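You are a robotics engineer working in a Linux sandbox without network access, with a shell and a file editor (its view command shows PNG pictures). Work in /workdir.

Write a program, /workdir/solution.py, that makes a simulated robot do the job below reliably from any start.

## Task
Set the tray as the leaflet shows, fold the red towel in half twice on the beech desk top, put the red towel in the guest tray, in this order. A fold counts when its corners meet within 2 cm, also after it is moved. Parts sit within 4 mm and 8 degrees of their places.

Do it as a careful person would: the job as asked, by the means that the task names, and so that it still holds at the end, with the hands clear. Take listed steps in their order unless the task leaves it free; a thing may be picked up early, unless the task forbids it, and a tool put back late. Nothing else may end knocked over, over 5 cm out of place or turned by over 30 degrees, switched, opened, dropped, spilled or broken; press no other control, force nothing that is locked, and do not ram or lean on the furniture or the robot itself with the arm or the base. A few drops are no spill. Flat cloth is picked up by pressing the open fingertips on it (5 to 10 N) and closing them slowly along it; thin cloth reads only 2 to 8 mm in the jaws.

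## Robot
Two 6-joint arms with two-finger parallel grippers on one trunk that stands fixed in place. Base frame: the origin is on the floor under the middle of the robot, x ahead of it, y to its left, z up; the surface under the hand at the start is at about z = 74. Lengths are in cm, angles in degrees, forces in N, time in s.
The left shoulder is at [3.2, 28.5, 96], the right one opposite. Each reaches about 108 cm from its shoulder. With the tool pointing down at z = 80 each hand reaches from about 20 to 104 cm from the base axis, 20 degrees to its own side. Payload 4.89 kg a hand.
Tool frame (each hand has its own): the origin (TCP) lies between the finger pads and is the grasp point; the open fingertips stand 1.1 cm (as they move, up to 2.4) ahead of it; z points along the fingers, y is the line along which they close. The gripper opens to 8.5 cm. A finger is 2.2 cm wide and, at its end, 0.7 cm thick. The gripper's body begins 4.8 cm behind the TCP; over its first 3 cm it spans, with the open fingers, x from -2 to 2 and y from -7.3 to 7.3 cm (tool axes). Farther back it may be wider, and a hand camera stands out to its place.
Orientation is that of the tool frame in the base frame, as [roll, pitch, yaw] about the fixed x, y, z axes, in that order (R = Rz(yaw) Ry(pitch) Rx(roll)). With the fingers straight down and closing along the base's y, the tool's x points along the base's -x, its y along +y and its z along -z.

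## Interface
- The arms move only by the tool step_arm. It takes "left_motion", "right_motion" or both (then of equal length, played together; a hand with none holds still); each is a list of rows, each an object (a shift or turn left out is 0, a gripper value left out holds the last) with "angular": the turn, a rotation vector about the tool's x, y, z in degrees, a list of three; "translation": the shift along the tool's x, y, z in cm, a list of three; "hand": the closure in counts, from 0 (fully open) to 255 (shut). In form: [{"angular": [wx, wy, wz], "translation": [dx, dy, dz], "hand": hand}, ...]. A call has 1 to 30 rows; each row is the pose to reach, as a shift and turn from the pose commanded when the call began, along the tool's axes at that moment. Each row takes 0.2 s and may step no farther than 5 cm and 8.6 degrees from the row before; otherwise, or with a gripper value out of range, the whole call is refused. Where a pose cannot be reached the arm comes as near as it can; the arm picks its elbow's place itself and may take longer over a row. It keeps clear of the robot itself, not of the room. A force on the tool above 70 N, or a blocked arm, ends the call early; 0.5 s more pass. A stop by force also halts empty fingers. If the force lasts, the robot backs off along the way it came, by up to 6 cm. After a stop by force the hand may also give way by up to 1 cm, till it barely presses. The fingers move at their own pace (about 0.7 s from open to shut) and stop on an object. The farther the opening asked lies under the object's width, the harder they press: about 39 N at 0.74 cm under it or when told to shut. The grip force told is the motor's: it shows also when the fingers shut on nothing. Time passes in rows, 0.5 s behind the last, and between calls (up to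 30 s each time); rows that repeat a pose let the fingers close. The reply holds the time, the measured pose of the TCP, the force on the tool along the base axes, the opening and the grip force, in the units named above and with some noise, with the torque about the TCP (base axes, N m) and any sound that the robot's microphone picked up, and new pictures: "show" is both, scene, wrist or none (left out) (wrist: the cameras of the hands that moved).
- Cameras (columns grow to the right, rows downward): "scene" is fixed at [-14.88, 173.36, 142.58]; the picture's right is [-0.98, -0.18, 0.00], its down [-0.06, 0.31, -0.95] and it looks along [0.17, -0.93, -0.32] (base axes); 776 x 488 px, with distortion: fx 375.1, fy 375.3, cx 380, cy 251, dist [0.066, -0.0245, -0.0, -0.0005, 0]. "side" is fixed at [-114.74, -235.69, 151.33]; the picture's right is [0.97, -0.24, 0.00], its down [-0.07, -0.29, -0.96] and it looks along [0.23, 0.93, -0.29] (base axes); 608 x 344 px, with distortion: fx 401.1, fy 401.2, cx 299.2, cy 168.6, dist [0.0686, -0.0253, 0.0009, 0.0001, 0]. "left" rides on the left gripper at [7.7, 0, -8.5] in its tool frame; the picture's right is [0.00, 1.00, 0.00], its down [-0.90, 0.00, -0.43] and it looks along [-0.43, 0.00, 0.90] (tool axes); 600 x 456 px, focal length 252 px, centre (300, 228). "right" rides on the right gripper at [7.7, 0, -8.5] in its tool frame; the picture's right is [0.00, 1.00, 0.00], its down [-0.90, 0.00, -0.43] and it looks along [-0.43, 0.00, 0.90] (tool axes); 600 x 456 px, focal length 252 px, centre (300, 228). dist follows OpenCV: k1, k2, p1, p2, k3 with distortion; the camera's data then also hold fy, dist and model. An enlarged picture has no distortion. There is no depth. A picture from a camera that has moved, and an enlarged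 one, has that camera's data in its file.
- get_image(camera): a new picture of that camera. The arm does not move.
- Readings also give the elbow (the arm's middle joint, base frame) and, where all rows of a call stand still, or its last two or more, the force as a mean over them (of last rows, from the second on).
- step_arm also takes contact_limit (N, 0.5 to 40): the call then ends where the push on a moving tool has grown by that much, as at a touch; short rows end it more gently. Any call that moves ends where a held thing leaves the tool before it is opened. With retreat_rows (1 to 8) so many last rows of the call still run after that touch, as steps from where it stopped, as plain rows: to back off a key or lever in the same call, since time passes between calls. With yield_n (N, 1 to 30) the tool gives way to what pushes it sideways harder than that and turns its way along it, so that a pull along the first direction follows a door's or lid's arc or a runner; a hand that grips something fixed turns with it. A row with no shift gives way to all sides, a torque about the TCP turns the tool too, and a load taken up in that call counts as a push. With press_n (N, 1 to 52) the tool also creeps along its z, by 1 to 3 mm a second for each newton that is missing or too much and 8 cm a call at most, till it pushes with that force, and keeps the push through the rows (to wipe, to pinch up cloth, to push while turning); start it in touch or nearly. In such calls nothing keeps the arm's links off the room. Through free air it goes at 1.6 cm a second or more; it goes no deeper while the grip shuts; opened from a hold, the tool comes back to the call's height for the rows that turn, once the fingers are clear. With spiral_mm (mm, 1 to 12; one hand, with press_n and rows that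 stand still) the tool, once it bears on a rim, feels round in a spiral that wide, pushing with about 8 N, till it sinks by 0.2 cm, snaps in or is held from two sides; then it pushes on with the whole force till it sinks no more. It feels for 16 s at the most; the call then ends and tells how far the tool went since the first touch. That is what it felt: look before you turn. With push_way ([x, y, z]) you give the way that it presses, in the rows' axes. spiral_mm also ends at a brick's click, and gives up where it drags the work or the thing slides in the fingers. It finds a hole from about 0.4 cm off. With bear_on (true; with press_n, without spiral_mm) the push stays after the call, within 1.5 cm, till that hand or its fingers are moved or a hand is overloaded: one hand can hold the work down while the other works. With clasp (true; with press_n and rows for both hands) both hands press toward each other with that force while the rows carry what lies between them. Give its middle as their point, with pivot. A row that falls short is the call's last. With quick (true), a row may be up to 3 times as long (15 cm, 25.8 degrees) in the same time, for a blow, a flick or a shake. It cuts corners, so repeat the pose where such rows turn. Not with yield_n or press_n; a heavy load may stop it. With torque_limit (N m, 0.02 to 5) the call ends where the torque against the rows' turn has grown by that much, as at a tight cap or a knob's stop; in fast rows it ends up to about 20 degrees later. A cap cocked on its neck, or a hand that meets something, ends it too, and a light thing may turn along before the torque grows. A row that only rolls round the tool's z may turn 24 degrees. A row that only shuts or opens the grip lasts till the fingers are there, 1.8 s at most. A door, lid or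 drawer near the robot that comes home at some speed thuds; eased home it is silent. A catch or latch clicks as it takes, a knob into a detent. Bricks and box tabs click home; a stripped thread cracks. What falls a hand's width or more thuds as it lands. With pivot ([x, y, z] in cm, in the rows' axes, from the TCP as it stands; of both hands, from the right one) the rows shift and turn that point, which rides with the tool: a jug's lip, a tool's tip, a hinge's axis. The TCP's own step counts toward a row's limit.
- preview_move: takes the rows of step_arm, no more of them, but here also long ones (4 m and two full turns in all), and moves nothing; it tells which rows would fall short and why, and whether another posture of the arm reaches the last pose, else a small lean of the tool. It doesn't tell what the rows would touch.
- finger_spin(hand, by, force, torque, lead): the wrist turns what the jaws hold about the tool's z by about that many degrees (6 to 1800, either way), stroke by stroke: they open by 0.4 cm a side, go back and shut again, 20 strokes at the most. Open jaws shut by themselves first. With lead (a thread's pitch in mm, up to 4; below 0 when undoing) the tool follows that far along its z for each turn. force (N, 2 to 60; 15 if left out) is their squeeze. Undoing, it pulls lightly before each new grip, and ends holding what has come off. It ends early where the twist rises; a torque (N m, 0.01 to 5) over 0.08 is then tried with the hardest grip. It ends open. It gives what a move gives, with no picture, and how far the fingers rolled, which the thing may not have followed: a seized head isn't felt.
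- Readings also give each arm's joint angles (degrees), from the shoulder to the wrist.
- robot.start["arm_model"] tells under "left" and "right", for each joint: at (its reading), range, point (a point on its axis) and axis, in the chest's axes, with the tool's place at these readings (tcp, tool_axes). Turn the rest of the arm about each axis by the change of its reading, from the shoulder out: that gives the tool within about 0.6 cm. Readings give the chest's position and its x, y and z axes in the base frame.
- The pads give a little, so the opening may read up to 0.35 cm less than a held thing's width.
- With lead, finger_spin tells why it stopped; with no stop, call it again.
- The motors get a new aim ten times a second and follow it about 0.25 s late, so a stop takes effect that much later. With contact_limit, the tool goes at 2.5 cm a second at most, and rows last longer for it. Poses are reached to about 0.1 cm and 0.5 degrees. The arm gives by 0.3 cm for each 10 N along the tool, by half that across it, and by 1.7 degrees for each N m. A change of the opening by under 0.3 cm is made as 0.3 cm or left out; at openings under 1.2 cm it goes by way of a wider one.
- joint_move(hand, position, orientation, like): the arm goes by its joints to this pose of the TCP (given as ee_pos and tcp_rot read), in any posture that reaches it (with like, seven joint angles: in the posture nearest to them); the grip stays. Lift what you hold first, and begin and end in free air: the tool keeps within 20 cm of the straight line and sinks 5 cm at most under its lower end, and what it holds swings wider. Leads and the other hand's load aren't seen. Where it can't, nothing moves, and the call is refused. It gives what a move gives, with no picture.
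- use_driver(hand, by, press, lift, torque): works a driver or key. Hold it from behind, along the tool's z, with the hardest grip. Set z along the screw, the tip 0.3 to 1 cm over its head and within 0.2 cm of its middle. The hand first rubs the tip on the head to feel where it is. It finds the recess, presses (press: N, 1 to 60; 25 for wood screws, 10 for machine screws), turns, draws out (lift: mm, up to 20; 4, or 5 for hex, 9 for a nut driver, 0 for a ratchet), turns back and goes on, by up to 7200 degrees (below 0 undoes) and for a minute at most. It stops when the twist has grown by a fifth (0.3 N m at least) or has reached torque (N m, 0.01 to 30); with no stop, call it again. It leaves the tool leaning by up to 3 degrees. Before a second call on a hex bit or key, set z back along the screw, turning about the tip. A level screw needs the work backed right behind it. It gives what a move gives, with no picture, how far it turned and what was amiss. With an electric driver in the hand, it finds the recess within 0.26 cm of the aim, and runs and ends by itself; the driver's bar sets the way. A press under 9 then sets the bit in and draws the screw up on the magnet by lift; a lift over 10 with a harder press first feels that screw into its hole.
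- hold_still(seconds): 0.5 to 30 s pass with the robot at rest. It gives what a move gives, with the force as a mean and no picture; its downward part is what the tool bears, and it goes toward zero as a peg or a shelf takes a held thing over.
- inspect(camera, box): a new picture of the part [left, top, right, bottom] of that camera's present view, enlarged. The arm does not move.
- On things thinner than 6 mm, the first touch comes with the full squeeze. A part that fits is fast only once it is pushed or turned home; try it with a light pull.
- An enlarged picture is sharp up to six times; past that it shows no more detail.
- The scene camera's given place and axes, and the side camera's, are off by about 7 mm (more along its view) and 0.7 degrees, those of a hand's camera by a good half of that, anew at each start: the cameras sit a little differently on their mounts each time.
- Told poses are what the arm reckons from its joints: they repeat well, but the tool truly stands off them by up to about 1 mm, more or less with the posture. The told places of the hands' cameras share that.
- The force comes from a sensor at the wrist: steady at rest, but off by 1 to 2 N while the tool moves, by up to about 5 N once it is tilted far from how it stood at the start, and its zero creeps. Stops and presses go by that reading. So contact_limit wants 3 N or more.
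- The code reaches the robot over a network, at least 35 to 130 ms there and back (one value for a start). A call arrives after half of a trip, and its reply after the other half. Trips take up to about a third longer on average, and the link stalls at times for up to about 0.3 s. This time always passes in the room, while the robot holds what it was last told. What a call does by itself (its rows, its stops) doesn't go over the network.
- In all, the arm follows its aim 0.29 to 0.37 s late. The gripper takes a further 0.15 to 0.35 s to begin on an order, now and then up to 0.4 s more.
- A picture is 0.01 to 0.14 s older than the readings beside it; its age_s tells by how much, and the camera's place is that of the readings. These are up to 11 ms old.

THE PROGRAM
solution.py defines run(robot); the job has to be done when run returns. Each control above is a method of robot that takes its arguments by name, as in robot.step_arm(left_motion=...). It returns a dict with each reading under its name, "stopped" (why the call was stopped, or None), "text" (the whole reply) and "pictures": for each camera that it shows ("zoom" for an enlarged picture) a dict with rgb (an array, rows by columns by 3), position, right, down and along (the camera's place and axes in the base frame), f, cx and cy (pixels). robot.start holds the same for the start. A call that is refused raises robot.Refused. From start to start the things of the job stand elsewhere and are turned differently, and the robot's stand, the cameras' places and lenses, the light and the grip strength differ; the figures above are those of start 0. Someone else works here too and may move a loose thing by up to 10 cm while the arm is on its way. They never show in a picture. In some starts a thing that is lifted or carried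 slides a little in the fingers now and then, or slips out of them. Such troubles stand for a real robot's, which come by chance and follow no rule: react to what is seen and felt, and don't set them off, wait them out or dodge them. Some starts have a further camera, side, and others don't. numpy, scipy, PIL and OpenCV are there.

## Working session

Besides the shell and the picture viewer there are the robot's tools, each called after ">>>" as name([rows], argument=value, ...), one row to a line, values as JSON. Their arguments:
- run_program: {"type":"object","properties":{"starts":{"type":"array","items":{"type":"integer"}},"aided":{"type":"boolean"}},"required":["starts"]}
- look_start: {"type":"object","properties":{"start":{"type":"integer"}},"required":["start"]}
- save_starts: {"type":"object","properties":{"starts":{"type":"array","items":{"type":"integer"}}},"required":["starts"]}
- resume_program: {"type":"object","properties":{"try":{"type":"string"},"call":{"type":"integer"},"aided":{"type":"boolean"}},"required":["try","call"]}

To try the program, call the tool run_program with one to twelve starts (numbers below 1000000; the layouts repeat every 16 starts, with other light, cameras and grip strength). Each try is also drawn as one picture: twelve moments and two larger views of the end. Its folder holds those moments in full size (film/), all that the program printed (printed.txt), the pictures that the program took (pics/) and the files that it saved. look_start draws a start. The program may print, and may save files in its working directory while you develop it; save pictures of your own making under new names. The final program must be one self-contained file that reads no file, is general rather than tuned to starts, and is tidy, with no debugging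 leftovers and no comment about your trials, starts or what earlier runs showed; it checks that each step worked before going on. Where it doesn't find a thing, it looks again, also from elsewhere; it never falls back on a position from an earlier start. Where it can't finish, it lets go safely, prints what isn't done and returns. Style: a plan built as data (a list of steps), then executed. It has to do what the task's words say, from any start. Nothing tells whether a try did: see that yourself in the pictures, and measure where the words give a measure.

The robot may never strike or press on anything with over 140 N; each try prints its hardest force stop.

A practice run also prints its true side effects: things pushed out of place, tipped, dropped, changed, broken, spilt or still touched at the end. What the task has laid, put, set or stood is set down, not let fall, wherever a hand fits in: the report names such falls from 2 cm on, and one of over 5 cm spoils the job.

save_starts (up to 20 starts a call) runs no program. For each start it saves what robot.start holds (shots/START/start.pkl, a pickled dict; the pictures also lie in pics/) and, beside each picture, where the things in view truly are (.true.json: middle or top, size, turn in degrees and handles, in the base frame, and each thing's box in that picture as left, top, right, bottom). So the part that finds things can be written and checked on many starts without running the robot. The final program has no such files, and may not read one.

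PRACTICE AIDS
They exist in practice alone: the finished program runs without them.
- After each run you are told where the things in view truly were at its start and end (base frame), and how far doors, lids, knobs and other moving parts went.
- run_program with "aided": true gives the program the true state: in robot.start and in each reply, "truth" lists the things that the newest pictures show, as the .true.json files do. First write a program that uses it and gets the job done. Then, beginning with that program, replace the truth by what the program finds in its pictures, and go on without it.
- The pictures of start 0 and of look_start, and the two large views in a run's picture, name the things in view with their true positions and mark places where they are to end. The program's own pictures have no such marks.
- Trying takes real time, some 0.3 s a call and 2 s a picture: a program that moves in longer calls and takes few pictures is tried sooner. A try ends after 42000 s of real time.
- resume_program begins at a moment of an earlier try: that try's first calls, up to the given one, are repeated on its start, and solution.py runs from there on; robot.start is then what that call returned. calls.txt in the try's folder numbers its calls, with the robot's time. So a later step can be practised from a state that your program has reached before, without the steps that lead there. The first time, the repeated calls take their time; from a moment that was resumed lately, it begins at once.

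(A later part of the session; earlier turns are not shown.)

```bash
cd /workdir && cat src/h_plan.py && cat build.py && cat dev/q7.py && cat dev/q8.py
```

```text
# ---------------------------------------------------------------- the plan

@dataclass(frozen=True)
class Step:
    """One step of the job.  A step on the towel has a test that tells from the last look at it whether its result holds."""

    name: str
    action: Callable
    holds: Optional[Callable] = None


LEAFLET = (Seat(CUP, BIG_RING, 0.0), Seat(STRAINER, CUP, 3.2), Seat(LID, STRAINER, 4.3), Seat(POT, SMALL_RING, 0.0, -45.0))

PLAN = [
    Step("find the tea things", survey),
    *(Step(f"set the {seat.part.name} in the {seat.base.name}", partial(set_part, seat=seat)) for seat in LEAFLET),
    Step("spread the towel out", spread_towel, lies_open),
    Step("smooth its corners", smooth_towel, lies_flat),
    Step("fold it in half", fold_once, is_halved),
    Step("fold it in half again", fold_twice, is_quartered),
    Step("lay it in the tray", stow_towel, is_stowed),
]
SETBACKS = 8


def free_hands(bench):
    """Set down what the hands hold, and take them clear."""
    arms = bench.arms
    if arms.holds_part("right"):
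        let_down(bench)
    aloft = [hand for hand in HANDS if holds_cloth(bench, hand) and arms.pose(hand)[2] > bench.desk + 7.0][:1]
    for hand in reversed(HANDS):
        if hand not in aloft:
            arms.grip([hand], max(arms.opening(hand), 5.0))
            along = axes_of(arms.pose(hand))[:, 2]
            back = bench.within_reach(hand, shifted(arms.pose(hand), -5.0 * along[:2], -5.0 * along[2]))
            high = bench.within_reach(hand, shifted(back, z=max(bench.desk + 18.0 - back[2], 0.0)))
            arms.move({hand: [back, high, bench.parked(hand)]}, step=3.5)
    for hand in aloft:
        lay_on_desk(bench, hand)


def step_to_repeat(bench, index, afresh):
    """After a setback: the last step up to this one that can start from the towel as it now lies, or else its first."""
    if PLAN[index - 1].holds and PLAN[index].holds:
        see_towel(bench, "right", bench.cloth.box.centre, 0.5)
        while PLAN[index - 1].holds and (afresh or not PLAN[index - 1].holds(bench)):
            index -= 1
    return index


def run(robot):
    bench, index, setbacks, shaken = Bench(robot), 0, [], False
    mishaps = (Trouble, robot.Refused, ValueError, IndexError)  # the last two: a picture shows nothing to measure
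    while index < len(PLAN) and len(setbacks) <= SETBACKS:
        try:
            if shaken:
                free_hands(bench)
                index, shaken = step_to_repeat(bench, index, setbacks.count(index) % 2 == 0), False
            step = PLAN[index]
            note('STEP', step.name)
            step.action(bench)
            if step.holds and not step.holds(bench):
                raise Trouble("the towel does not lie as it should")
            dump(bench)
            index += 1
        except mishaps as trouble:
            print(f"setback in '{PLAN[index].name}': {trouble}")
            note('SETBACK', trouble)
            setbacks, shaken = setbacks + [index], True
    if index < len(PLAN):
        print("not done:", "; ".join(step.name for step in PLAN[index:]))
        with suppress(*mishaps):
            free_hands(bench)
"""usage: build.py [experiment file]: joins src/*.py (plus dev/debug.py and the experiment) into solution.py; without one, the dev hooks are stripped"""
import sys,glob,re
code=''.join(open(f).read() for f in sorted(glob.glob('/workdir/src/*.py')))
open('/workdir/dev/lib.py','w').write(code)
if len(sys.argv)>1:
    code+='\n\n'+open('/workdir/dev/debug.py').read()+'\n\n'+open('/workdir/dev/common.py').read()+'\n\n'+open(sys.argv[1]).read()
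else:
    code=re.sub(r'(?m)^ *(note|snapshot|dump)\(.*\)\n','',code).replace(', show="wrist" )',')')
    assert not re.search(r'\b(note|snapshot|dump|variant)\(',code)
compile(code,'solution.py','exec')
open('/workdir/solution.py','w').write(code)
"""q7.py RUN..: far corners' true rise and inward shift against what the top and the low look tell"""
import re,ast,glob,sys,numpy as np
rows=[]
for R in sys.argv[1:]:
  for f in sorted(glob.glob('/workdir/runs/%s*/log.txt'%R)):
    last=top=None
    for l in open(f).read().replace('np.float64','').split('\n'):
        m=re.search(r'TRUTH (\[\[.*\]\])',l)
        if m: last=np.array(ast.literal_eval(m.group(1)))
        m=re.search(r'^      corners (\[.*\])',l)
        if m: top=ast.literal_eval(m.group(1))
        m=re.search(r'curls (\[.*\])',l)
        if m and len(top)==4:
            low=ast.literal_eval(m.group(1)); c=last.mean(0)
            far=sorted([p for p in last if p[0]>c[0]],key=lambda p:p[1]); near=sorted([p for p in last if p[0]<c[0]],key=lambda p:p[1])
            for i in range(2):
                rows.append((far[i][2]-74.1,np.linalg.norm((far[i]-near[1-i])[:2])-48.0,top[2+i],low[i],low[i]-top[2+i],f.split('/')[-2][-12:]+'RL'[i]))
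rows.sort()
for r in rows:
    if r[0]>0.35 or r[4]>0.4: print('z %.1f diag %+.1f top %+.2f low %+.2f diff %+.2f %s'%r)
z=np.array([r[:5] for r in rows]); s=z[:,0]<0.15; print(len(z),'flat:',s.sum(),z[s,2:].mean(0).round(2),z[s,2:].std(0).round(2))
"""q8.py RUN..: how the stow clamp shifts the bottom corner"""
import re,ast,glob,sys,numpy as np,pickle
for R in sys.argv[1:]:
  for f in sorted(glob.glob('/workdir/runs/%s*/log.txt'%R)):
    front=57.3 if pickle.load(open(f[:-7]+'state.pkl','rb'))['front']<60 else 62.3
    last=before=None; on=False; skew=''
    for l in open(f).read().replace('np.float64','').split('\n'):
        m=re.search(r'TRUTH (\[\[.*\]\])',l) or re.search(r'^ +towel (\[\[.*\]\])',l)
        if m: last=np.array(ast.literal_eval(m.group(1)))
        m=re.search(r'folded\? share \S+ \[.*?\] \[.*?\] (\S+)',l)
        if m and not on: skew=m.group(1)
        if l.startswith('STEP lay it'): before=last; on=True
        if on and 'clamped' in l:
            on=False; o=np.argsort(before[:,2]); d=(last-before)[o]
            print(f.split('/')[-2][-12:],'skew %5s'%skew,l.strip(),'jut',' '.join('%.1f'%np.hypot(front-p[0],min(p[2]-74.1,0)) for p in before[o]),' shift',' | '.join('%+.1f %+.1f'%tuple(v[:2]) for v in d))
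```

```bash
cd /workdir && sed -n 255,315p src/g_towel.py && cat src/f_cloth.py
```

```text
    depth -= 0.1 * np.linalg.norm(GRID - bench.cloth.points.mean(axis=0), axis=-1)
    xy = GRID[np.unravel_index(np.argmax(depth), depth.shape)]
    hand = "right" if xy[1] < work_centre(bench)[1] - 14.0 else "left"
    bench.go(other_hand(hand), bench.parked(other_hand(hand)))
    pinch(bench, {hand: (xy, 0.0, UPRIGHT)}, 5.0)
    bench.folded = False
    lay_on_desk(bench, hand)


def trail(bench):
    """Lift the towel by a corner with the left hand and draw it out lengthwise on the desk."""
    (x, y), corner = work_centre(bench), pick_corner(bench, "left")
    grip = corner_grip(corner, 2.8)
    pinch(bench, {"left": grip}, 4.8)
    yaw = -90.0 if heading(grip[1]) @ corner.inward > 0 else 90.0
    way = (((x - 2.0, y + 6.0), 45.0), ((x - 2.0, y - 24.0), 45.0), ((x - 1.0, y - 14.0), 39.0), ((x, y + 26.0), 2.5))
    carry(bench, {"left": [hand_at(bench, "left", bench.cloth.points.mean(axis=0), 26.0, grip[1])]
                  + [hand_at(bench, "left", place, height, yaw) for place, height in way]}, step=3.3)


def lay_diagonal(bench):
    """Take the far end of the trailed towel too, unless it is still bunched up, and lay it down creased along its diagonal."""
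    x, y = work_centre(bench)
    cloth = bench.cloth = Cloth(bench, bench.view_from("right", (x, y - 8.0), 36.0))
    snapshot(bench, "right", cloth)
    lengths = np.linalg.norm(cloth.points - fingertips(bench, "left"), axis=1)
    if lengths.max(initial=0.0) > 24.0:
        pinch(bench, {"right": corner_grip(cloth.corner_at(cloth.points[np.argmax(lengths)], 6.0), 3.0, 90.0)}, 6.0)
        line = Line(bench)
        line.width, line.twists = line.width - 1.0, {"left": bench.arms.pose("left")[3] - 90.0, "right": 0.0}
        line.go(((x, y), 12.0), ((x - 4.0, y), 27.0))
        line.stretch(44.0)
        comb(line, 5.0, 27.0, 1.2)
    bench.pinched = fingertips(bench, "left")
    let_go(bench, HANDS)


def comb(line, lower, reach, height):
    """Lay the hanging towel down away from the robot.  Its tail is drawn over the desk's edge, which leaves it flat."""
    (_, y), front = work_centre(line.bench), line.bench.front
    line.go(((front - 5.0, y), 28.0))
    line.go(((front - 3.0, y), 22.5 - lower), ((front + 12.0, y), 10.0 - lower / 2), ((front + reach, y), height))


def lay_flat(bench, corners):
    """Lift a long edge by its left and right corner till the towel hangs open, and lay it down with that edge leading."""
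    (left, right), (x, y) = corners, work_centre(bench)
    normal = across(left.tip - right.tip)
    outward = np.sign(normal[0] * (normal @ (left.tip - bench.cloth.points.mean(axis=0))))
    yaws = {hand: 45.0 * SIDE[hand] * outward for hand in HANDS}
    pinch(bench, {hand: corner_grip(corner, CORNER_DEPTH, 0.8 * yaws[hand]) for hand, corner in zip(HANDS, corners)}, 2 * CORNER_DEPTH)
    line = Line(bench)
    line.width, line.twists = min(line.width, 31.0), {hand: yaws[hand] - 90.0 for hand in HANDS}
    line.go(((x, y), 14.0), ((x - 8.0 * outward, y), 28.0))
    line.stretch(38.0)
    comb(line, 0.0, 27.0, 1.0)
    let_go(bench, HANDS, 2 * CORNER_DEPTH)


def lies_open(bench):
    """Whether the towel lies spread out with a straight long edge toward the robot."""


# ---------------------------------------------------------------- seeing the towel

TOWEL_LONG, TOWEL_SHORT = 39.3, 27.5
CHECK = 4.42  # from one stripe of the towel to the next
AHEAD, LEFT = np.array([1.0, 0.0]), np.array([0.0, 1.0])
CORNERS = np.array([[-1.0, 1.0], [-1.0, -1.0], [1.0, -1.0], [1.0, 1.0]])  # the near ones first


def disc(radius):
    ticks = np.arange(-round(radius / CELL), round(radius / CELL) + 1) * CELL
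    return np.hypot(*np.meshgrid(ticks, ticks)) <= radius + 0.05


def within(xy, radius):
    return np.linalg.norm(GRID - xy[:2], axis=-1) < radius


@dataclass
class Corner:
    """A point of the silhouette that juts out, the way into the cloth from it, and its angle."""

    tip: np.ndarray
    inward: np.ndarray
    angle: float


@dataclass
class Box:
    """The rectangle that the silhouette fills best."""

    centre: np.ndarray
    axes: np.ndarray  # the directions of its sides: away from the robot, and to the left
    size: np.ndarray

    @property
    def skew(self):
        return bearing(self.axes[0])

    def corner(self, signs, inset=0.0):
        return self.centre + (np.asarray(signs) * (self.size / 2 - inset)) @ self.axes


class Cloth:
    """The towel's silhouette and check pattern on the work area, as one view shows them."""

    def __init__(self, bench, view, height=0.3):
        grid = plane(WORK_X, WORK_Y, bench.desk + height)
        pixels, rings = view.project(grid), bench.rings()
        crockery = (GRID[..., 0] > rings[0] - 4.5) & (GRID[..., 1] < rings[1] + 11.0)
        self.view, self.seen = view, view.sees(grid)
        red = ndimage.binary_opening(self.seen & ~crockery & (sample(view.colour("towel"), pixels) > 0.5), disc(0.4))
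        bright = sample(view.tone[..., 0], pixels)
        pale = (sample(view.colour("pale"), pixels) > 0.5) & (bright > np.sum(bright[red]) / max(red.sum(), 1) - 0.5)
        cloth = red | pale & self.seen & ndimage.binary_dilation(red, disc(1.0)) & (GRID[..., 0] > bench.front)
        patches, _ = ndimage.label(ndimage.binary_fill_holes(ndimage.binary_closing(cloth, disc(0.75))))
        self.mask = patches == 1 + np.argmax(np.bincount(patches.ravel(), minlength=2)[1:])
        self.points = GRID[self.mask]
        self.share = len(self.points) * CELL ** 2 / (TOWEL_LONG * TOWEL_SHORT)
        self.pattern = sample(view.chroma()[..., 0], pixels)

    def is_whole(self):
        return self.share > 0.08 and self.seen[ndimage.binary_dilation(self.mask, iterations=2)].all()

    def corner_at(self, tip, radius=5.0):
        near = self.mask & within(tip, radius)
        return Corner(tip, unit(GRID[near].mean(axis=0) - tip), 360.0 * near.sum() / disc(radius).sum())

    def corners(self, radius=3.5):
        kernel = disc(radius).astype(np.float32)
        cover = cv2.filter2D(self.mask.astype(np.float32), -1, kernel / kernel.sum())
        cover[~self.mask] = 1.0
        tips = (cover == ndimage.minimum_filter(cover, size=int(6.0 / CELL))) & (cover < 0.42)
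        return [self.corner_at(tip) for tip in GRID[tips]]

    def weave(self, xy, radius):
        """The direction of the uppermost stripes around a point, up to a quarter turn, and how evenly they run (0 to 1)."""
        slope = ndimage.sobel(self.pattern, 0) + 1j * ndimage.sobel(self.pattern, 1)
        slope = slope[ndimage.binary_erosion(self.mask, iterations=2) & within(xy, radius)]
        power = np.abs(slope) ** 2 + 1e-6
        mean = np.sum(slope ** 4 / power) / (power.sum() + 1e-6)
        return np.angle(mean, deg=True) / 4, abs(mean)

    def span(self, along, aside, low, high):
        """Where the cloth begins and ends along a direction, over a band of places across it."""
        position, offset = self.points @ along, self.points @ aside
        lines = [position[np.abs(offset - middle) < 0.3] for middle in np.arange(low, high, 0.25)]
        ends = [(line.min(), line.max()) for line in lines if len(line)]
        if not ends:
            raise Trouble("the towel is out of shape")
        return np.median(ends, axis=0)

    @cached_property
    def box(self):
        angle, _ = self.weave(self.points.mean(axis=0), 25.0)
        axes = np.array([heading(angle), heading(angle + 90.0)])
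        spans = np.array([self.span(along, aside, *np.percentile(self.points @ aside, (10, 90)))
                          for along, aside in (axes, axes[::-1])])
        return Box(spans.mean(axis=1) @ axes, axes, spans[:, 1] - spans[:, 0])

    def beside(self, axis, side, low=1.0, high=4.0):
        """Where the cloth begins and ends along one axis of its box, in a band inside one of the box's edges."""
        along, aside = self.box.axes[axis], side * self.box.axes[1 - axis]
        edge = self.box.centre @ aside + self.box.size[1 - axis] / 2
        return self.span(along, aside, edge - high, edge - low)

    def near_corners(self):
        """The left and the right end of the edge that is nearest to the robot."""
        tips = [self.points[np.argmax(self.points @ (-1.0, SIDE[hand]))] for hand in HANDS]
        away, corners = -across(unit(tips[0] - tips[1])), []
        for hand, tip in zip(HANDS, tips):
            outward = SIDE[hand] * across(away)
            near = self.span(away, outward, tip @ outward - 3.0, tip @ outward - 0.5)[0]
            corners.append(near * away + self.span(outward, away, near + 0.5, near + 3.0)[1] * outward)
        return corners

    def box_corner(self, signs):
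        """A corner of the spread towel as it ought to lie, judged from the edges beside it."""
        edges = np.array([self.beside(axis, signs[1 - axis], 3.5, 7.0)[int(signs[axis] > 0)] for axis in (0, 1)])
        return Corner(edges @ self.box.axes, -unit(signs @ self.box.axes), 90.0)

    def beyond(self, corner):
        """How far the silhouette reaches out beyond such a corner."""
        return np.max((corner.tip - self.points) @ corner.inward)

    def stripe_near(self, position, along, region):
        """Where the stripe nearest to this position along a direction runs, judged from a region of the cloth."""
        region = region & ndimage.binary_erosion(self.mask & self.seen, iterations=2)
        if region.sum() * CELL ** 2 < 10.0:
            raise Trouble("the towel's stripes are not to be seen")
        phase = 2 * np.pi * (GRID[region] @ along - position) / CHECK
        waves = np.column_stack([wave(order * phase) for order in (1, 2, 0) for wave in (np.cos, np.sin)])
        return position + CHECK * bearing(-np.linalg.lstsq(waves, self.pattern[region], rcond=None)[0]) / 360.0

    def stripes_along(self, start, end):
        """How plainly unbroken stripes run beside this line, as they do beside an edge that lies uppermost."""
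        along = unit(end - start)
        inward = across(along) * np.sign((self.points.mean(axis=0) - start) @ across(along))
        way, depth = (GRID - start) @ along, (GRID - start) @ inward
        band = ndimage.binary_erosion(self.mask, iterations=2) & (way > 2.0) & (way < gap(start, end) - 9.0) & (np.abs(depth - 3.5) < 3.5)
        if band.sum() * CELL ** 2 < 60.0:
            return 0.0
        values = (self.pattern[band] - self.pattern[band].mean()) / self.pattern[band].std()
        return max(abs(np.mean(values * np.exp(2j * np.pi * (depth + slope * way)[band] / period)))
                   for period in np.arange(3.6, 4.9, 0.2) for slope in np.linspace(-0.08, 0.08, 9))

    def neatness(self, corner):
        return self.weave(corner.tip + 3.5 * corner.inward, 3.5)[1]

    def free_edge(self):
        """The left and the right corner of a long edge that lies uppermost across the desk, or None."""
        choices = []
        for first, second in itertools.permutations(self.corners(), 2):
            length = gap(first.tip, second.tip)
            if 32.0 < length < 42.0 and abs(first.tip[1] - second.tip[1]) > 0.6 * length and self.neatness(first) > 0.38:
                stripes = self.stripes_along(first.tip, second.tip)
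                score = stripes + 0.5 * (self.neatness(first) + self.neatness(second)) - 0.015 * abs(length - TOWEL_LONG)
                score += 0.15 * (self.share > 0.75 and first.tip[0] > self.box.centre[0])
                if stripes > 0.27:
                    choices.append((score - 0.004 * max(second.angle - 100.0, 0.0), first, second))
        if choices:
            return sorted(max(choices, key=lambda choice: choice[0])[1:], key=lambda corner: -corner.tip[1])
```

```bash
cd /workdir && python dev/q7.py 063 064; python dev/q8.py 063 064; ls runs | tail -30
```

```text
z 0.0 diag -1.5 top -0.87 low +0.20 diff +1.07 064_start191R
z 0.0 diag -1.3 top -0.70 low +0.36 diff +1.06 063_start182R
z 0.0 diag -0.1 top +0.00 low +0.44 diff +0.44 064_start188R
z 0.0 diag +0.2 top -0.09 low +0.36 diff +0.45 063_start179R
z 0.3 diag -0.1 top -0.03 low +0.44 diff +0.47 064_start185L
z 0.4 diag -0.1 top -0.35 low -0.18 diff +0.17 063_start181R
z 0.4 diag +0.1 top +0.18 low +0.62 diff +0.44 064_start198L
z 0.4 diag +0.2 top -0.09 low +0.00 diff +0.09 064_start188L
z 0.4 diag +0.2 top +0.01 low +0.53 diff +0.52 063_start178L
z 0.4 diag +0.3 top +0.19 low +0.47 diff +0.28 064_start184L
z 0.4 diag +0.4 top +0.28 low +0.41 diff +0.13 064_start197L
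z 0.4 diag +0.5 top +0.26 low +0.53 diff +0.27 063_start177R
z 0.5 diag +0.1 top +0.00 low +0.35 diff +0.35 063_start181L
z 0.5 diag +0.3 top -0.03 low +0.34 diff +0.37 064_start195L
z 0.6 diag -0.3 top +0.02 low +0.60 diff +0.58 064_start191R
z 0.6 diag -0.1 top +0.19 low +0.67 diff +0.48 064_start195L
z 0.6 diag +0.3 top -0.01 low +0.64 diff +0.65 064_start198R
z 0.7 diag +0.0 top +0.19 low +0.88 diff +0.69 063_start172R
z 0.7 diag +0.3 top +0.35 low +1.22 diff +0.87 064_start191L
z 0.7 diag +0.4 top +0.43 low +1.16 diff +0.73 063_start182L
z 0.8 diag -1.2 top -0.18 low +0.53 diff +0.71 064_start198R
z 0.9 diag -1.2 top -0.03 low +0.42 diff +0.45 064_start191L
z 0.9 diag -0.2 top +0.35 low +1.41 diff +1.06 064_start195L
z 1.0 diag -3.4 top -0.71 low -0.26 diff +0.45 064_start195L
z 1.0 diag -3.0 top -0.88 low -0.62 diff +0.26 064_start195L
z 1.2 diag -0.5 top -0.16 low +0.90 diff +1.06 063_start179R
z 1.3 diag -1.2 top +0.01 low +0.98 diff +0.97 063_start172L
z 1.4 diag -1.5 top -0.62 low +0.35 diff +0.97 064_start189L
70 flat: 39 [-0.17 -0.1   0.08] [0.21 0.26 0.3 ]
063_start172 skew  -0.4 clamped [0.44] jut 2.0 2.0 2.3 2.2  shift -0.4 +0.4 | +0.3 -0.2 | +0.4 -0.2 | -0.2 -0.2
063_start173 skew   1.4 clamped [0.41] jut 1.9 1.6 2.0 2.4  shift +0.1 +0.1 | +0.1 +0.0 | +0.1 -0.1 | +0.1 -0.1
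063_start174 skew   0.5 clamped [0.38] jut 2.3 2.1 1.8 2.4  shift +0.1 -0.2 | +0.1 -0.1 | +0.2 +0.0 | +0.2 +0.0
063_start175 skew   3.1 clamped [0.52] jut 2.1 1.7 1.8 2.0  shift +0.1 +0.0 | +0.1 -0.1 | +0.0 -0.1 | +0.1 -0.1
063_start176 skew   2.3 clamped [0.4] jut 1.5 1.5 2.1 2.1  shift +0.1 +0.0 | +0.1 +0.1 | +0.2 -0.1 | +0.1 -0.1
063_start177 skew   1.9 clamped [0.39] jut 2.1 2.2 2.5 2.5  shift +0.2 +0.3 | +0.1 +0.0 | +0.2 -0.1 | +0.1 +0.0
063_start178 skew   1.8 clamped [0.46] jut 1.8 2.0 2.2 2.4  shift +0.2 +0.4 | +0.2 +0.0 | +0.2 -0.1 | +0.1 -0.1
063_start179 skew  -1.5 clamped [0.38] jut 2.8 2.7 3.3 3.6  shift -0.3 +0.0 | -0.2 +0.1 | -0.1 -0.5 | -0.2 -0.4
063_start180 skew   3.4 clamped [0.44] jut 2.5 2.2 2.3 3.0  shift -0.1 +0.1 | +0.0 +0.0 | +0.0 +0.0 | +0.1 +0.0
063_start181 skew   1.8 clamped [0.52] jut 2.1 2.1 2.6 2.5  shift -0.2 -0.1 | +0.1 +0.0 | +0.0 -0.1 | -0.1 +0.1
063_start182 skew   1.6 clamped [0.44] jut 2.6 2.2 2.1 2.8  shift -0.1 +0.1 | +0.0 +0.0 | +0.0 -0.1 | +0.1 -0.1
063_start183 skew   1.0 clamped [0.39] jut 2.4 2.0 2.8 2.5  shift -0.1 +0.1 | +0.1 +0.0 | +0.1 -0.1 | +0.1 +0.0
064_start184 skew   2.1 clamped [0.4] jut 2.2 2.2 1.9 1.6  shift +0.1 +0.1 | +0.1 +0.0 | +0.1 +0.0 | -0.1 +0.0
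064_start185 skew   3.6 clamped [0.53] jut 2.5 2.5 2.9 2.8  shift -0.2 +0.1 | +0.1 +0.0 | +0.2 -0.2 | +0.2 -0.1
064_start186 skew   4.7 clamped [0.43] jut 2.3 2.0 2.5 2.6  shift +0.1 +0.1 | +0.1 -0.1 | +0.1 -0.1 | +0.1 +0.0
064_start187 skew   1.0 clamped [0.43] jut 2.2 2.0 1.8 2.1  shift +0.0 +0.1 | +0.1 +0.0 | +0.1 +0.0 | +0.2 +0.0
064_start188 skew   3.5 clamped [0.51] jut 2.3 2.1 2.8 3.0  shift -0.3 +0.1 | -0.1 +0.1 | +0.1 +0.0 | +0.0 +0.1
064_start189 skew   0.8 clamped [0.6] jut 2.3 1.5 1.7 0.7  shift +0.0 +0.0 | +0.0 +0.0 | +0.1 -0.4 | -0.2 +0.1
064_start190 skew   1.0 clamped [0.4] jut 2.1 1.9 2.4 1.7  shift -0.2 +0.0 | +0.1 +0.0 | +0.0 -0.1 | +0.1 -0.2
064_start191 skew   5.0 clamped [0.32] jut 1.8 1.7 1.8 2.4  shift +0.9 +1.4 | -0.2 +0.1 | -0.2 +0.0 | -0.1 +0.0
064_start191 skew   4.1 clamped [0.32] jut 1.2 2.1 2.1 2.6  shift +0.2 +0.2 | +0.1 +0.1 | +0.0 +0.0 | +0.0 +0.0
064_start191 skew   2.2 clamped [0.4] jut 2.1 2.1 1.8 2.7  shift -0.1 +0.0 | +0.0 -0.2 | +0.1 -0.1 | +0.0 -0.3
064_start195 skew  -1.5 clamped [0.44] jut 2.6 2.4 2.0 1.8  shift +0.2 +0.1 | +0.1 +0.1 | -0.2 +0.4 | -0.2 -0.5
064_start195 skew   4.7 clamped [0.41] jut 2.3 1.0 0.7 0.2  shift -0.1 +0.0 | +0.1 -0.1 | +0.1 -0.1 | -0.2 +0.1
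064_start197 skew   1.4 clamped [0.45] jut 2.3 1.3 1.6 2.0  shift +0.1 +0.0 | +0.1 +0.0 | +0.0 -0.1 | +0.0 +0.0
064_start198 skew   1.6 clamped [0.38] jut 2.8 2.5 3.1 3.3  shift -0.2 +0.4 | -0.5 +0.2 | +0.1 +0.0 | +0.1 +0.0
064_start204 skew   4.2 clamped [0.48] jut 1.7 1.6 2.2 2.8  shift +0.2 +0.7 | +0.4 -0.1 | +0.2 -0.2 | +0.1 -0.1
062_start166
062_start167
062_start168
062_start169
062_start170
062_start171
063_start172
063_start173
063_start174
063_start175
063_start176
063_start177
063_start178
063_start179
063_start180
063_start181
063_start182
063_start183
064_start184
064_start185
064_start186
064_start187
064_start188
064_start189
064_start190
064_start191
064_start195
064_start197
064_start198
064_start204
```

```bash
cd /workdir && cat src/b_motion.py src/d_bench.py && sed -n 313,350p src/g_towel.py
```

```text
# ---------------------------------------------------------------- geometry

def unit(vector):
    return np.asarray(vector, float) / max(np.linalg.norm(vector), 1e-9)


def heading(angle):
    return np.array([np.cos(np.radians(angle)), np.sin(np.radians(angle))])


def bearing(vector):
    return float(np.degrees(np.arctan2(vector[1], vector[0])))


def wrap(angle, period=360.0):
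    return (angle + period / 2) % period - period / 2


def across(vector):
    return np.array([-vector[1], vector[0]])


def gap(a, b):
    return float(np.linalg.norm(np.asarray(a)[:2] - np.asarray(b)[:2]))


def turned(xy, about, angle):
    offset = xy - about
    return about + offset[0] * heading(angle) + offset[1] * heading(angle + 90.0)


def pose_at(xy, z, yaw=0.0, lean=(0.0, 0.0)):
    return np.array([xy[0], xy[1], z, yaw, lean[0], lean[1]], float)


def shifted(pose, xy=(0.0, 0.0), z=0.0):
    return pose + np.array([xy[0], xy[1], z, 0.0, 0.0, 0.0])


def swing(lean):
    return Rotation.from_rotvec([lean[1], -lean[0], 0.0], degrees=True).as_matrix()


def axes_of(pose):
    return swing(pose[4:]) @ Rotation.from_euler("z", pose[3], degrees=True).as_matrix() @ TOOL_DOWN


def pose_of(point, axes, near_yaw):
    lean = unit(axes[:2, 2]) * np.degrees(np.arccos(np.clip(-axes[2, 2], -1.0, 1.0)))
    yaw = bearing((swing(lean).T @ axes @ TOOL_DOWN)[:, 0])
    return pose_at(point, point[2], near_yaw + wrap(yaw - near_yaw), lean)


def tip_length(opening):
    """How far the fingertips stand ahead of the TCP at this opening."""
    return float(np.interp(opening, [0.0, 2.0, 4.5, 5.8, 7.0, 8.5], [2.45, 2.42, 2.2, 1.98, 1.68, 1.1]))


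def tip_pose(xy, z, opening, yaw=0.0, lean=(0.0, 0.0)):
    """The pose that puts the point between the fingertips at this place."""
    pose = pose_at(xy, z, yaw, lean)
    pose[:3] -= tip_length(opening) * axes_of(pose)[:, 2]
    return pose


# ---------------------------------------------------------------- the arms

class Arms:
    """Moves the hands along paths of poses and keeps the newest readings."""

    STILL = {"translation": [0.0, 0.0, 0.0], "angular": [0.0, 0.0, 0.0]}
    GIVE = 0.055  # how far the told pose lies under the measured one for each newton of push

    def __init__(self, robot):
        self.robot = robot
        self.reply = robot.start
        self.halt = None
        self.aim = dict.fromkeys(HANDS, np.zeros(6))
        self.aim = {hand: self.measured(hand) for hand in HANDS}
        self.links = {hand: self._links(hand) for hand in HANDS}

    def _links(self, hand):
        model = self.robot.start["arm_model"][hand]
        point, axis = np.array(model["point"]), np.array(model["axis"])
        tcp, along = np.array(model["tcp"]), np.array(model["tool_axes"])[2]
        hinge = unit(axis[1])
        wrist = (tcp - point[5]) @ along
        centre = tcp - wrist * along

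        def span(a, b):
            return np.linalg.norm(np.cross(a - b, hinge))

        return {"shoulder": point[0] + self.robot.start["chest position"], "wrist": wrist,
                "aside": (centre - point[0]) @ hinge, "offset": span(centre, point[4]),
                "length": span(point[3], point[1]) + span(point[4], point[3])}

    def spare_reach(self, hand, pose):
        """How much longer the arm could stretch at this pose."""
        link, along = self.links[hand], axes_of(pose)[:, 2]
        centre = pose[:3] - link["wrist"] * along - link["shoulder"]
        turn = bearing(centre) - np.degrees(np.arcsin(link["aside"] / np.linalg.norm(centre[:2])))
        hinge = np.append(across(heading(turn)), 0.0)
        elbow_end = centre - link["offset"] * unit(np.cross(along, hinge))
        return link["length"] - np.linalg.norm(np.cross(elbow_end, hinge))

    def reaching(self, hand, xy, z, yaw, opening=0.0, lean=(0.0, 0.0)):
        """The pose with the fingertips' lowest edge at this place, leaning outward no more than the reach asks for.

        Where it can, it leans so that both fingertips stay level.
        """
        outward = unit(np.asarray(xy)[:2] - self.links[hand]["shoulder"][:2])
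        if opening and abs(outward @ heading(yaw)) > 0.6:
            outward = heading(yaw) * np.sign(outward @ heading(yaw))
        for angle in np.arange(0.0, 50.0, 2.0):
            pose = tip_pose(xy, z, opening, yaw, np.asarray(lean) + angle * outward)
            if self.spare_reach(hand, pose) > 2.0:
                break
        return shifted(pose, z=FINGER_WIDTH / 2 * abs(axes_of(pose)[2, 0]))

    def measured(self, hand):
        axes = Rotation.from_euler("xyz", self.reply[hand + "_tcp_rot"], degrees=True).as_matrix()
        return pose_of(self.reply[hand + "_ee_pos"], axes, self.aim[hand][3])

    def pose(self, hand):
        """The pose that the hand was last told to hold."""
        return self.aim[hand].copy()

    def force(self, hand):
        return np.array(self.reply[hand + "_force"], float)

    def opening(self, hand):
        return float(self.reply[hand + "_opening"])

    def holds_part(self, hand):
        """Whether the jaws press on something thicker than cloth."""
        return self.reply[hand + "_grasp_force"] > 6.0 and self.opening(hand) > 1.6

    def _step(self, rows, **options):
        self.reply = self.robot.step_arm(**{hand + "_motion": r for hand, r in rows.items()}, **options)
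        errors = {hand: self.measured(hand) - self.aim[hand] for hand in rows}
        short = "press_n" not in options and any(np.linalg.norm(error[:3]) > 1.0 for error in errors.values())
        self.halt = self.reply["stopped"] or ("it fell short" if short else None)
        for hand, error in errors.items():
            self.aim[hand] = self.aim[hand] + (1.0 if self.halt or "press_n" in options else 0.25) * error
            if "press_n" in options:
                self.aim[hand][2] -= self.GIVE * max(self.force(hand)[2], 0.0)
        return bool(self.halt)

    @staticmethod
    def _counts(opening):
        return int(np.clip(round(255 * (1 - opening / OPEN)), 0, 255))

    def move(self, paths, step=4.5, opening=None, **options):
        """Play equally long lists of poses together.  Returns True if the move was stopped."""
        paths = {hand: np.vstack([self.pose(hand), path]) for hand, path in paths.items()}
        legs = np.array([np.diff(path, axis=0) for path in paths.values()])
        shift = np.linalg.norm(legs[..., :3], axis=2) / step
        turn = np.hypot(legs[..., 3], np.linalg.norm(legs[..., 4:], axis=2)) / 7.5
        clock = np.append(0.0, np.cumsum(np.maximum(shift, turn).max(axis=0) + 1e-6))
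        ticks = np.linspace(0.0, clock[-1], int(np.ceil(clock[-1])) + 1)[1:]
        if "contact_limit" not in options:
            ticks = np.append(ticks[:-1], clock[-1] - np.array([0.25 * ticks[0], 0.0]))
        for part in np.array_split(ticks, int(np.ceil(len(ticks) / 30))):
            rows = {}
            for hand, path in paths.items():
                poses = np.array([np.interp(part, clock, column) for column in path.T]).T
                rows[hand] = [self._row(self.aim[hand], pose, opening) for pose in poses]
                self.aim[hand] = poses[-1]
            if self._step(rows, **options):
                return True
        return False

    def _row(self, start, pose, opening):
        axes = axes_of(start)
        turn = Rotation.from_matrix(axes.T @ axes_of(pose)).as_rotvec(degrees=True)
        row = {"translation": (axes.T @ (pose - start)[:3]).tolist(), "angular": turn.tolist()}
        return row if opening is None else dict(row, hand=self._counts(opening))

    def grip(self, hands, *openings, **options):
        """Take the jaws through these openings with the hands at rest."""
        rows = [dict(self.STILL, hand=self._counts(opening)) for opening in openings]
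        return self._step({hand: rows for hand in hands}, **options)

    def grip_moving(self, ends, start, end, **options):
        """Change the opening slowly while the hands go to these poses."""
        rows, shares = {}, np.linspace(0.0, 1.0, int(abs(start - end) / 0.45) + 2)[1:]
        for hand, last in ends.items():
            first, self.aim[hand] = self.aim[hand], last
            rows[hand] = [self._row(first, first + share * (last - first), start + share * (end - start)) for share in shares]
        return self._step(rows, **options)

    def rest(self, hands, rows=2, **options):
        return self._step({hand: [self.STILL] * rows for hand in hands}, **options)


# ---------------------------------------------------------------- the work place

class Bench:
    """The robot at the desk, with all that it has found out about the place."""

    def __init__(self, robot):
        self.robot = robot
        self.arms = Arms(robot)
        self.cameras = {hand: Camera() for hand in HANDS}
        self.desk = DESK_GUESS
        self.places = {}
        self.seated = []
        self.wood = None
        self.front = None
        self.cloth = None
        self.pinched = None  # where the corner lies by which the towel was last drawn out
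        self.stripe = 0.0  # how far beyond the towel's middle a stripe runs
        self.turns = 0  # how often the spread towel has been turned over
        self.folded = False  # whether a fold has been laid in it

    def shown(self, hand):
        """The picture that came with the last move."""
        return View(self.arms.reply["pictures"][hand], self.cameras[hand], self.arms.opening(hand))

    def go(self, hand, *poses, **options):
        if self.arms.move({hand: list(poses)}, **options):
            raise Trouble(f"the {hand} hand was stopped: {self.arms.halt}")

    def go_both(self, paths, **options):
        if self.arms.move(paths, **options):
            raise Trouble(f"the hands were stopped: {self.arms.halt}")

    def raised(self, hand, height):
        pose = self.arms.pose(hand)
        pose[2] = max(pose[2], self.desk + height)
        return self.within_reach(hand, pose)

    def within_reach(self, hand, pose, spare=1.5):
        """The pose, drawn in toward the shoulder as far as the arm needs."""
        inward = unit(self.arms.links[hand]["shoulder"][:2] - pose[:2])
        while self.arms.spare_reach(hand, pose) < spare:
            pose = shifted(pose, 0.5 * inward)
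        return pose

    def view_from(self, hand, xy, height, yaw=0.0):
        pose = self.within_reach(hand, pose_at(xy, self.desk + height, yaw))
        self.go(hand, self.raised(hand, min(height, 16.0)), pose, opening=OPEN, show="wrist")
        return self.shown(hand)

    def overview(self):
        """Both hands look down on the whole desk."""
        paths = {hand: [self.raised(hand, 16.0), pose_at((77.0, 23.0 * SIDE[hand]), self.desk + 42.0)] for hand in HANDS}
        self.go_both(paths, opening=OPEN, show="wrist")
        views = [self.shown(hand) for hand in HANDS]
        for view in views:
            view.learn_tint(self.desk)
        self.wood = bare_wood(views, self.desk)
        return views

    def parked(self, hand):
        return pose_at((62.0, 42.0 * SIDE[hand]), self.desk + 28.0)

    def rings(self):
        """The point between the tray's two rings."""
        return np.mean([self.places[ring][:2] for ring in RINGS], axis=0)

    def bare_spot(self, near, but=None):
        """A place near this one with bare desk top all round it, and no part (but one) between it and the front edge."""
        room = np.minimum(ndimage.distance_transform_edt(np.pad(self.wood, 1))[1:-1, 1:-1] * CELL, 8.0)
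        for shape, place in self.places.items():
            if shape is not but:
                room = np.minimum(room, np.linalg.norm(np.minimum(GRID - place[:2], (0.0, np.inf)), axis=-1) - 3.0)
        room -= 0.15 * np.linalg.norm(GRID - near, axis=-1)
        return GRID[np.unravel_index(np.argmax(room), room.shape)]


def bare_wood(views, desk):
    """The cells of the work area where some view shows bare desk top."""
    grid = plane(WORK_X, WORK_Y, desk)
    wood = np.zeros(grid.shape[:2], bool)
    for view in views:
        wood |= view.sees(grid) & (sample(view.colour("wood"), view.project(grid)) > 0.5)
    return ndimage.binary_opening(wood, iterations=3)


def front_edge(views, desk):
    """The x at which the desk top begins."""
    wood = bare_wood(views, desk)[:, np.abs(WORK_Y) < 20.0]
    return float(np.median(WORK_X[np.argmax(wood, axis=0)])) + 2 * CELL


def find_things(views, desk):
    found = {}
    for shapes, foot in (((CUP, LID), desk), ((STRAINER, POT), desk), (RINGS, desk + TRAY_FLOOR)):
        found.update(spot_all(shapes, views, foot, taken=[place for place, _ in found.values()]))
    return {shape: place for shape, (place, score) in found.items() if score > 0.3}


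def feel_desk(bench):
    """Touch a bare spot of the desk with the open fingertips."""
    arms, xy = bench.arms, bench.bare_spot((70.0, -12.0))
    bench.go("right", *(tip_pose(xy, bench.desk + height, OPEN) for height in (10.0, 2.0)))
    if arms.move({"right": [tip_pose(xy, bench.desk - 2.0, OPEN)]}, step=0.25, contact_limit=4.0):
        arms.rest(["right"])
        give = 0.03 * max(arms.reply["right_force"][2], 0.0)
        bench.desk = arms.measured("right")[2] - tip_length(OPEN) + 0.3 * give
    bench.go("right", bench.raised("right", 14.0))


def survey(bench):
    """Find the parts and the rings from several sides, and calibrate the hand cameras on them."""
    views = bench.overview()
    for xy in ((70.0, -38.0), (80.0, -8.0), (62.0, -20.0), None):
        bench.places = find_things(views, bench.desk)
        missing = [shape.name for shape in PARTS + RINGS if shape not in bench.places]
        if not missing:
            break
        if xy is None:
            raise Trouble("not found: " + ", ".join(missing))
        views.append(bench.view_from("right", xy, 34.0))
    feel_desk(bench)
    parts, rings = (np.mean([bench.places[shape][:2] for shape in group], axis=0) for group in (PARTS, RINGS))
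    views += [bench.view_from("right", parts, height, yaw) for height, yaw in ((19.0, 70.0), (21.0, -70.0))]
    ring_view = bench.view_from("right", rings + (-4.0, 2.0), 16.0, -10.0)
    bench.go("right", bench.parked("right"))
    views += [bench.view_from("left", parts + (-3.0, 7.0), height, yaw) for height, yaw in ((19.0, -90.0), (21.0, 40.0))]
    bench.go("left", bench.parked("left"))
    bench.places.update(find_things(views, bench.desk))
    for ring, (place, score) in spot_all(RINGS, [ring_view], bench.desk + TRAY_FLOOR).items():
        if score > 0.3:
            bench.places[ring] = place
    calibrate(views + [ring_view], bench.places)
    bench.front = front_edge(views[:2], bench.desk)

def lies_open(bench):
    """Whether the towel lies spread out with a straight long edge toward the robot."""
    cloth = bench.cloth
    if cloth.share < 0.62:
        return False
    left, right = cloth.near_corners()
    middle, along = (left + right) / 2, unit(left - right)
    bow = cloth.span(-across(along), along, middle @ along - 6.0, middle @ along + 6.0)[0] + middle @ across(along)
    ahead, aside = middle - (bench.front, work_centre(bench)[1])
    note('   open? share %.2f' % cloth.share, left.round(1), right.round(1), 'length %.1f bow %.1f' % (gap(left, right), bow), round(cloth.box.skew, 1))
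    return (abs(gap(left, right) - TOWEL_LONG) < 2.5 and abs(bow) < 3.0 and abs(bearing(along) - 90.0) < 15.0
            and abs(cloth.box.skew) < 15.0 and -3.0 < ahead < 14.0 and abs(aside) < 12.0)


def spread_towel(bench):
    """Open the towel out, each time from the edge that lies best.  A towel that was folded amiss is shaken out first."""
    see_towel(bench, "left", work_centre(bench) + (0.0 if bench.cloth else 18.0) * LEFT)
    lays, bench.folded = 0, bench.folded and bench.cloth.share < 0.62
    for _ in range(8):
        if bench.folded or bench.cloth.box.centre[1] < work_centre(bench)[1] - 18.0:
            shake_out(bench)
            lays = 0
        elif lies_open(bench):
            return
        elif lays < 2 and bench.cloth.free_edge():
            lay_flat(bench, bench.cloth.free_edge())
            lays += 1
        else:
            trail(bench)
            lay_diagonal(bench)
            lays = 0
        see_towel(bench, "left", work_centre(bench), 0.2)


def jut_edge(bench):
    """Press on the towel behind its near corners and push these out over the desk's edge.  Returns where they are then."""
    corners = dict(zip(HANDS, bench.cloth.near_corners()))
```

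```bash
cd /workdir && grep -n -E "STEP|SETBACK|scooped|clamped|folded\?|stowed" runs/064_start191/log.txt | head -70; echo; grep -n -E "STEP|SETBACK|scooped|clamped|folded\?|stowed" runs/064_start195/log.txt | head -60
```

```text
1:STEP find the tea things
15:STEP set the clay cup in the large ring
67:STEP set the tea strainer in the clay cup
97:STEP set the clay lid in the tea strainer
115:STEP set the sugar pot in the small ring
133:STEP spread the towel out
189:STEP smooth its corners
204:   clamped [0.14, 0.14]
227:STEP fold it in half
249:   clamped [0.22, 0.22]
267:   folded? share 0.492 [66.4 10.4] [13.3 39.3] 0.1 [13.3 13.2 39.9 39.2] even 0.61
270:STEP fold it in half again
282:   clamped [0.25]
288:   scooped 0.43
293:SETBACK the hands were stopped: stopped in row 14 (left hand): the held thing left the tool; the commanded pose is now the measured one
302:   folded? share 0.246 [66.1 -0.2] [13.9 18.9] -1.3 [14.  13.8 19.  19.2] even 0.57
304:STEP spread the towel out
426:STEP smooth its corners
441:   clamped [0.14, 0.22]
464:STEP fold it in half
486:   clamped [0.14, 0.14]
509:   folded? share 0.494 [66.6 10.7] [13.4 39.3] 1.3 [13.3 13.  39.8 39. ] even 0.62
512:STEP fold it in half again
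524:   clamped [0.25]
530:   scooped 1.12
543:   folded? share 0.243 [66.2  1. ] [13.4 19.2] 5.0 [13.6 13.5 19.3 19.3] even 0.63
544:STEP lay it in the tray
556:   clamped [0.32]
557:SETBACK the jaws did not close on all layers of the towel
566:   folded? share 0.248 [66.2  1. ] [13.6 19.4] 4.1 [13.7 13.8 19.5 19.2] even 0.62
567:STEP lay it in the tray
579:   clamped [0.32]
580:SETBACK the jaws did not close on all layers of the towel
589:STEP spread the towel out
661:STEP smooth its corners
683:   clamped [0.14, 0.14]
716:   clamped [0.14, 0.14]
739:STEP fold it in half
761:   clamped [0.14, 0.22]
784:   folded? share 0.491 [66.9 10.8] [13.1 39.5] -0.8 [13.6 12.8 39.8 39.3] even 0.64
787:STEP fold it in half again
799:   clamped [0.25]
806:   scooped 0.76
819:   folded? share 0.248 [66.   0.8] [13.8 19.2] 2.2 [13.8 14.  18.8 19.2] even 0.59
820:STEP lay it in the tray
832:   clamped [0.4]
844:   stowed? [10.25  8.5 ]
845:   folded? share 0.256 [ 79.4 -31.5] [19.3 14.3] -1.8 [19.8 18.3 14.7 14.5] even 0.53

1:STEP find the tea things
15:STEP set the clay cup in the large ring
33:STEP set the tea strainer in the clay cup
52:STEP set the clay lid in the tea strainer
70:STEP set the sugar pot in the small ring
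88:STEP spread the towel out
214:STEP smooth its corners
231:   clamped [0.15, 0.15]
266:   clamped [0.37, 0.18]
289:STEP fold it in half
314:   clamped [0.15, 0.15]
337:   folded? share 0.505 [62.2 10.6] [13.5 39.3] 0.1 [13.4 13.7 40.  39.3] even 0.65
340:STEP fold it in half again
352:   clamped [0.22]
361:   scooped 0.48
374:   folded? share 0.237 [61.9  0.2] [13.8 18.5] -1.1 [14.2 13.5 17.8 18.5] even 0.53
375:SETBACK the towel does not lie as it should
383:   folded? share 0.239 [62.   0.2] [13.9 18.5] -1.2 [14.3 13.8 17.8 18.5] even 0.52
385:STEP spread the towel out
489:STEP smooth its corners
506:   clamped [0.15, 0.18]
529:STEP fold it in half
553:   clamped [0.15, 0.15]
576:   folded? share 0.506 [62.1 10.4] [13.7 39.2] -0.7 [13.7 13.5 39.5 39.2] even 0.64
579:STEP fold it in half again
591:   clamped [0.44]
600:   scooped 1.0
613:   folded? share 0.239 [61.6 -0.3] [13.8 18.5] -1.5 [14.  13.3 18.3 18.4] even 0.54
614:STEP lay it in the tray
626:   clamped [0.44]
640:   stowed? [10.    8.25]
641:   folded? share 0.245 [ 73.9 -41. ] [18.3 14.5] 0.3 [18.7 17.5 14.8 13.6] even 0.44
642:SETBACK the towel does not lie as it should
650:   folded? share 0.253 [ 74. -41.] [18.5 14.5] 0.3 [19.  17.9 15.2 14. ] even 0.44
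651:   folded? share 0.253 [ 74. -41.] [18.5 14.5] 0.3 [19.  17.9 15.2 14. ] even 0.44
653:STEP spread the towel out
841:STEP smooth its corners
857:   clamped [0.15, 0.18]
880:STEP fold it in half
903:   clamped [0.15, 0.18]
926:   folded? share 0.490 [61.9 10.7] [13.3 39.2] -1.7 [13.5 12.8 39.8 39. ] even 0.64
929:STEP fold it in half again
941:   clamped [0.22]
949:   scooped 0.41
954:SETBACK the towel is not in the left hand
963:STEP spread the towel out
1072:STEP smooth its corners
1088:   clamped [0.18, 0.15]
1118:STEP fold it in half
1142:   clamped [0.18, 0.48]
1145:SETBACK the hands were stopped: stopped in row 5 (right hand): the held thing left the tool; the commanded pose is now the measured one
1156:STEP spread the towel out
1215:STEP smooth its corners
1231:   clamped [0.15, 0.15]
1261:STEP fold it in half
1286:   clamped [0.18, 0.18]
1309:   folded? share 0.502 [61.9 10.5] [13.8 39. ] -0.0 [13.  13.5 39.8 39. ] even 0.62
1312:STEP fold it in half again
1324:   clamped [0.41]
1333:   scooped 1.07
```

```bash
cd /workdir && cat dev/pics.py; cat dev/q4.py; ls runs/064_start195 runs/064_start195/pics | head -80
```

```text
"""pics.py RUN_start first last cols scale [camera]: montage of the program's own pictures"""
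import sys,glob,cv2,numpy as np,os
d,a,b,cols,sc=sys.argv[1],int(sys.argv[2]),int(sys.argv[3]),int(sys.argv[4]),float(sys.argv[5])
cam=sys.argv[6] if len(sys.argv)>6 else ''
fs=[f for f in sorted(glob.glob('/workdir/runs/%s/pics/*%s.png'%(d,cam))) if a<=int(os.path.basename(f)[:3])<=b]
ims=[]
for f in fs:
    im=cv2.resize(cv2.imread(f),(int(600*sc),int(456*sc)),interpolation=cv2.INTER_AREA); cv2.putText(im,os.path.basename(f)[:-4],(3,14),0,0.45,(0,255,255),1); ims.append(im)
while len(ims)%cols: ims.append(ims[0]*0)
cv2.imwrite('/workdir/view/a.png',np.vstack([np.hstack(ims[i:i+cols]) for i in range(0,len(ims),cols)]))
"""q4.py RUN..: corner heights before fold 1, after fold 2 and at the end"""
import re,ast,glob,sys,numpy as np,pickle
for R in sys.argv[1:]:
  for f in sorted(glob.glob('/workdir/runs/%s*/log.txt'%R)):
    L=open(f).read().split('\n'); last=None; idx=None; step=''; out=f.split('/')[-2]; nturn=0
    K=('Rb','Rt','Lt','Lb')
    def done():
        if not idx: return ''
        C=np.array([last[idx[k]] for k in K]); d=np.linalg.norm(C[:,None]-C[None],axis=-1).max(); d2=np.linalg.norm((C[:,None]-C[None])[...,:2],axis=-1).max()
        if step=='fold it in half again' and d<7: return ' | F2 %.1f xy %.1f x %.1f z '%(d,d2,C[0,0]-front)+' '.join('%+.1f'%(c-74.1) for c in C[:,2])
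        if step.startswith('lay it') and d<7 and C[0,1]<-15: return ' | END %.1f xy %.1f z '%(d,d2)+' '.join('%.1f'%(c-74.6) for c in C[:,2])
        return ''
    front=57.3 if pickle.load(open(f[:-7]+'state.pkl','rb'))['front']<60 else 62.3
    for l in L:
        m=re.search(r'TRUTH (\[\[.*\]\])',l) or re.search(r'^ +towel (\[\[.*\]\])',l)
        if m: last=np.array(ast.literal_eval(m.group(1)))
        if l.startswith('SETBACK'): out+=done(); step=''
        if 'flat? share' in l: nturn+=1
        if l.startswith('STEP'):
            out+=done()
            step=l[5:].strip()
            if step=='fold it in half':
                c=last.mean(0); idx={('R' if last[j,1]<c[1] else 'L')+('b' if last[j,0]>c[0] else 't'):j for j in range(4)}
                if len(idx)<4: idx=None
                else: out+='\n    z0 '+' '.join('%s %.1f'%(k,last[idx[k],2]-74.1) for k in K)
            elif step.startswith('s'): idx=None
    out+=done()
    print(out.replace('\n   ','',1))
runs/064_start195:
calls.txt
film
film.png
log.txt
pics
printed.txt
reply_001.pkl
reply_006.pkl
reply_007.pkl
reply_008.pkl
reply_010.pkl
reply_011.pkl
reply_013.pkl
reply_015.pkl
reply_018.pkl
reply_019.pkl
reply_022.pkl
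reply_023.pkl
reply_025.pkl
reply_028.pkl
reply_029.pkl
reply_033.pkl
reply_034.pkl
reply_036.pkl
reply_039.pkl
reply_040.pkl
reply_043.pkl
reply_044.pkl
reply_046.pkl
reply_049.pkl
reply_050.pkl
reply_053.pkl
reply_054.pkl
reply_055.pkl
reply_056.pkl
reply_063.pkl
reply_064.pkl
reply_065.pkl
reply_075.pkl
reply_076.pkl
reply_077.pkl
reply_088.pkl
reply_089.pkl
reply_090.pkl
reply_101.pkl
reply_102.pkl
reply_103.pkl
reply_110.pkl
reply_111.pkl
reply_112.pkl
reply_122.pkl
reply_123.pkl
reply_124.pkl
reply_136.pkl
reply_137.pkl
reply_138.pkl
reply_157.pkl
reply_158.pkl
reply_159.pkl
reply_160.pkl
reply_179.pkl
reply_180.pkl
reply_181.pkl
reply_182.pkl
reply_188.pkl
reply_189.pkl
reply_190.pkl
reply_191.pkl
reply_192.pkl
reply_194.pkl
reply_196.pkl
reply_197.pkl
reply_198.pkl
reply_199.pkl
reply_200.pkl
reply_201.pkl
reply_202.pkl
reply_203.pkl
reply_205.pkl
```

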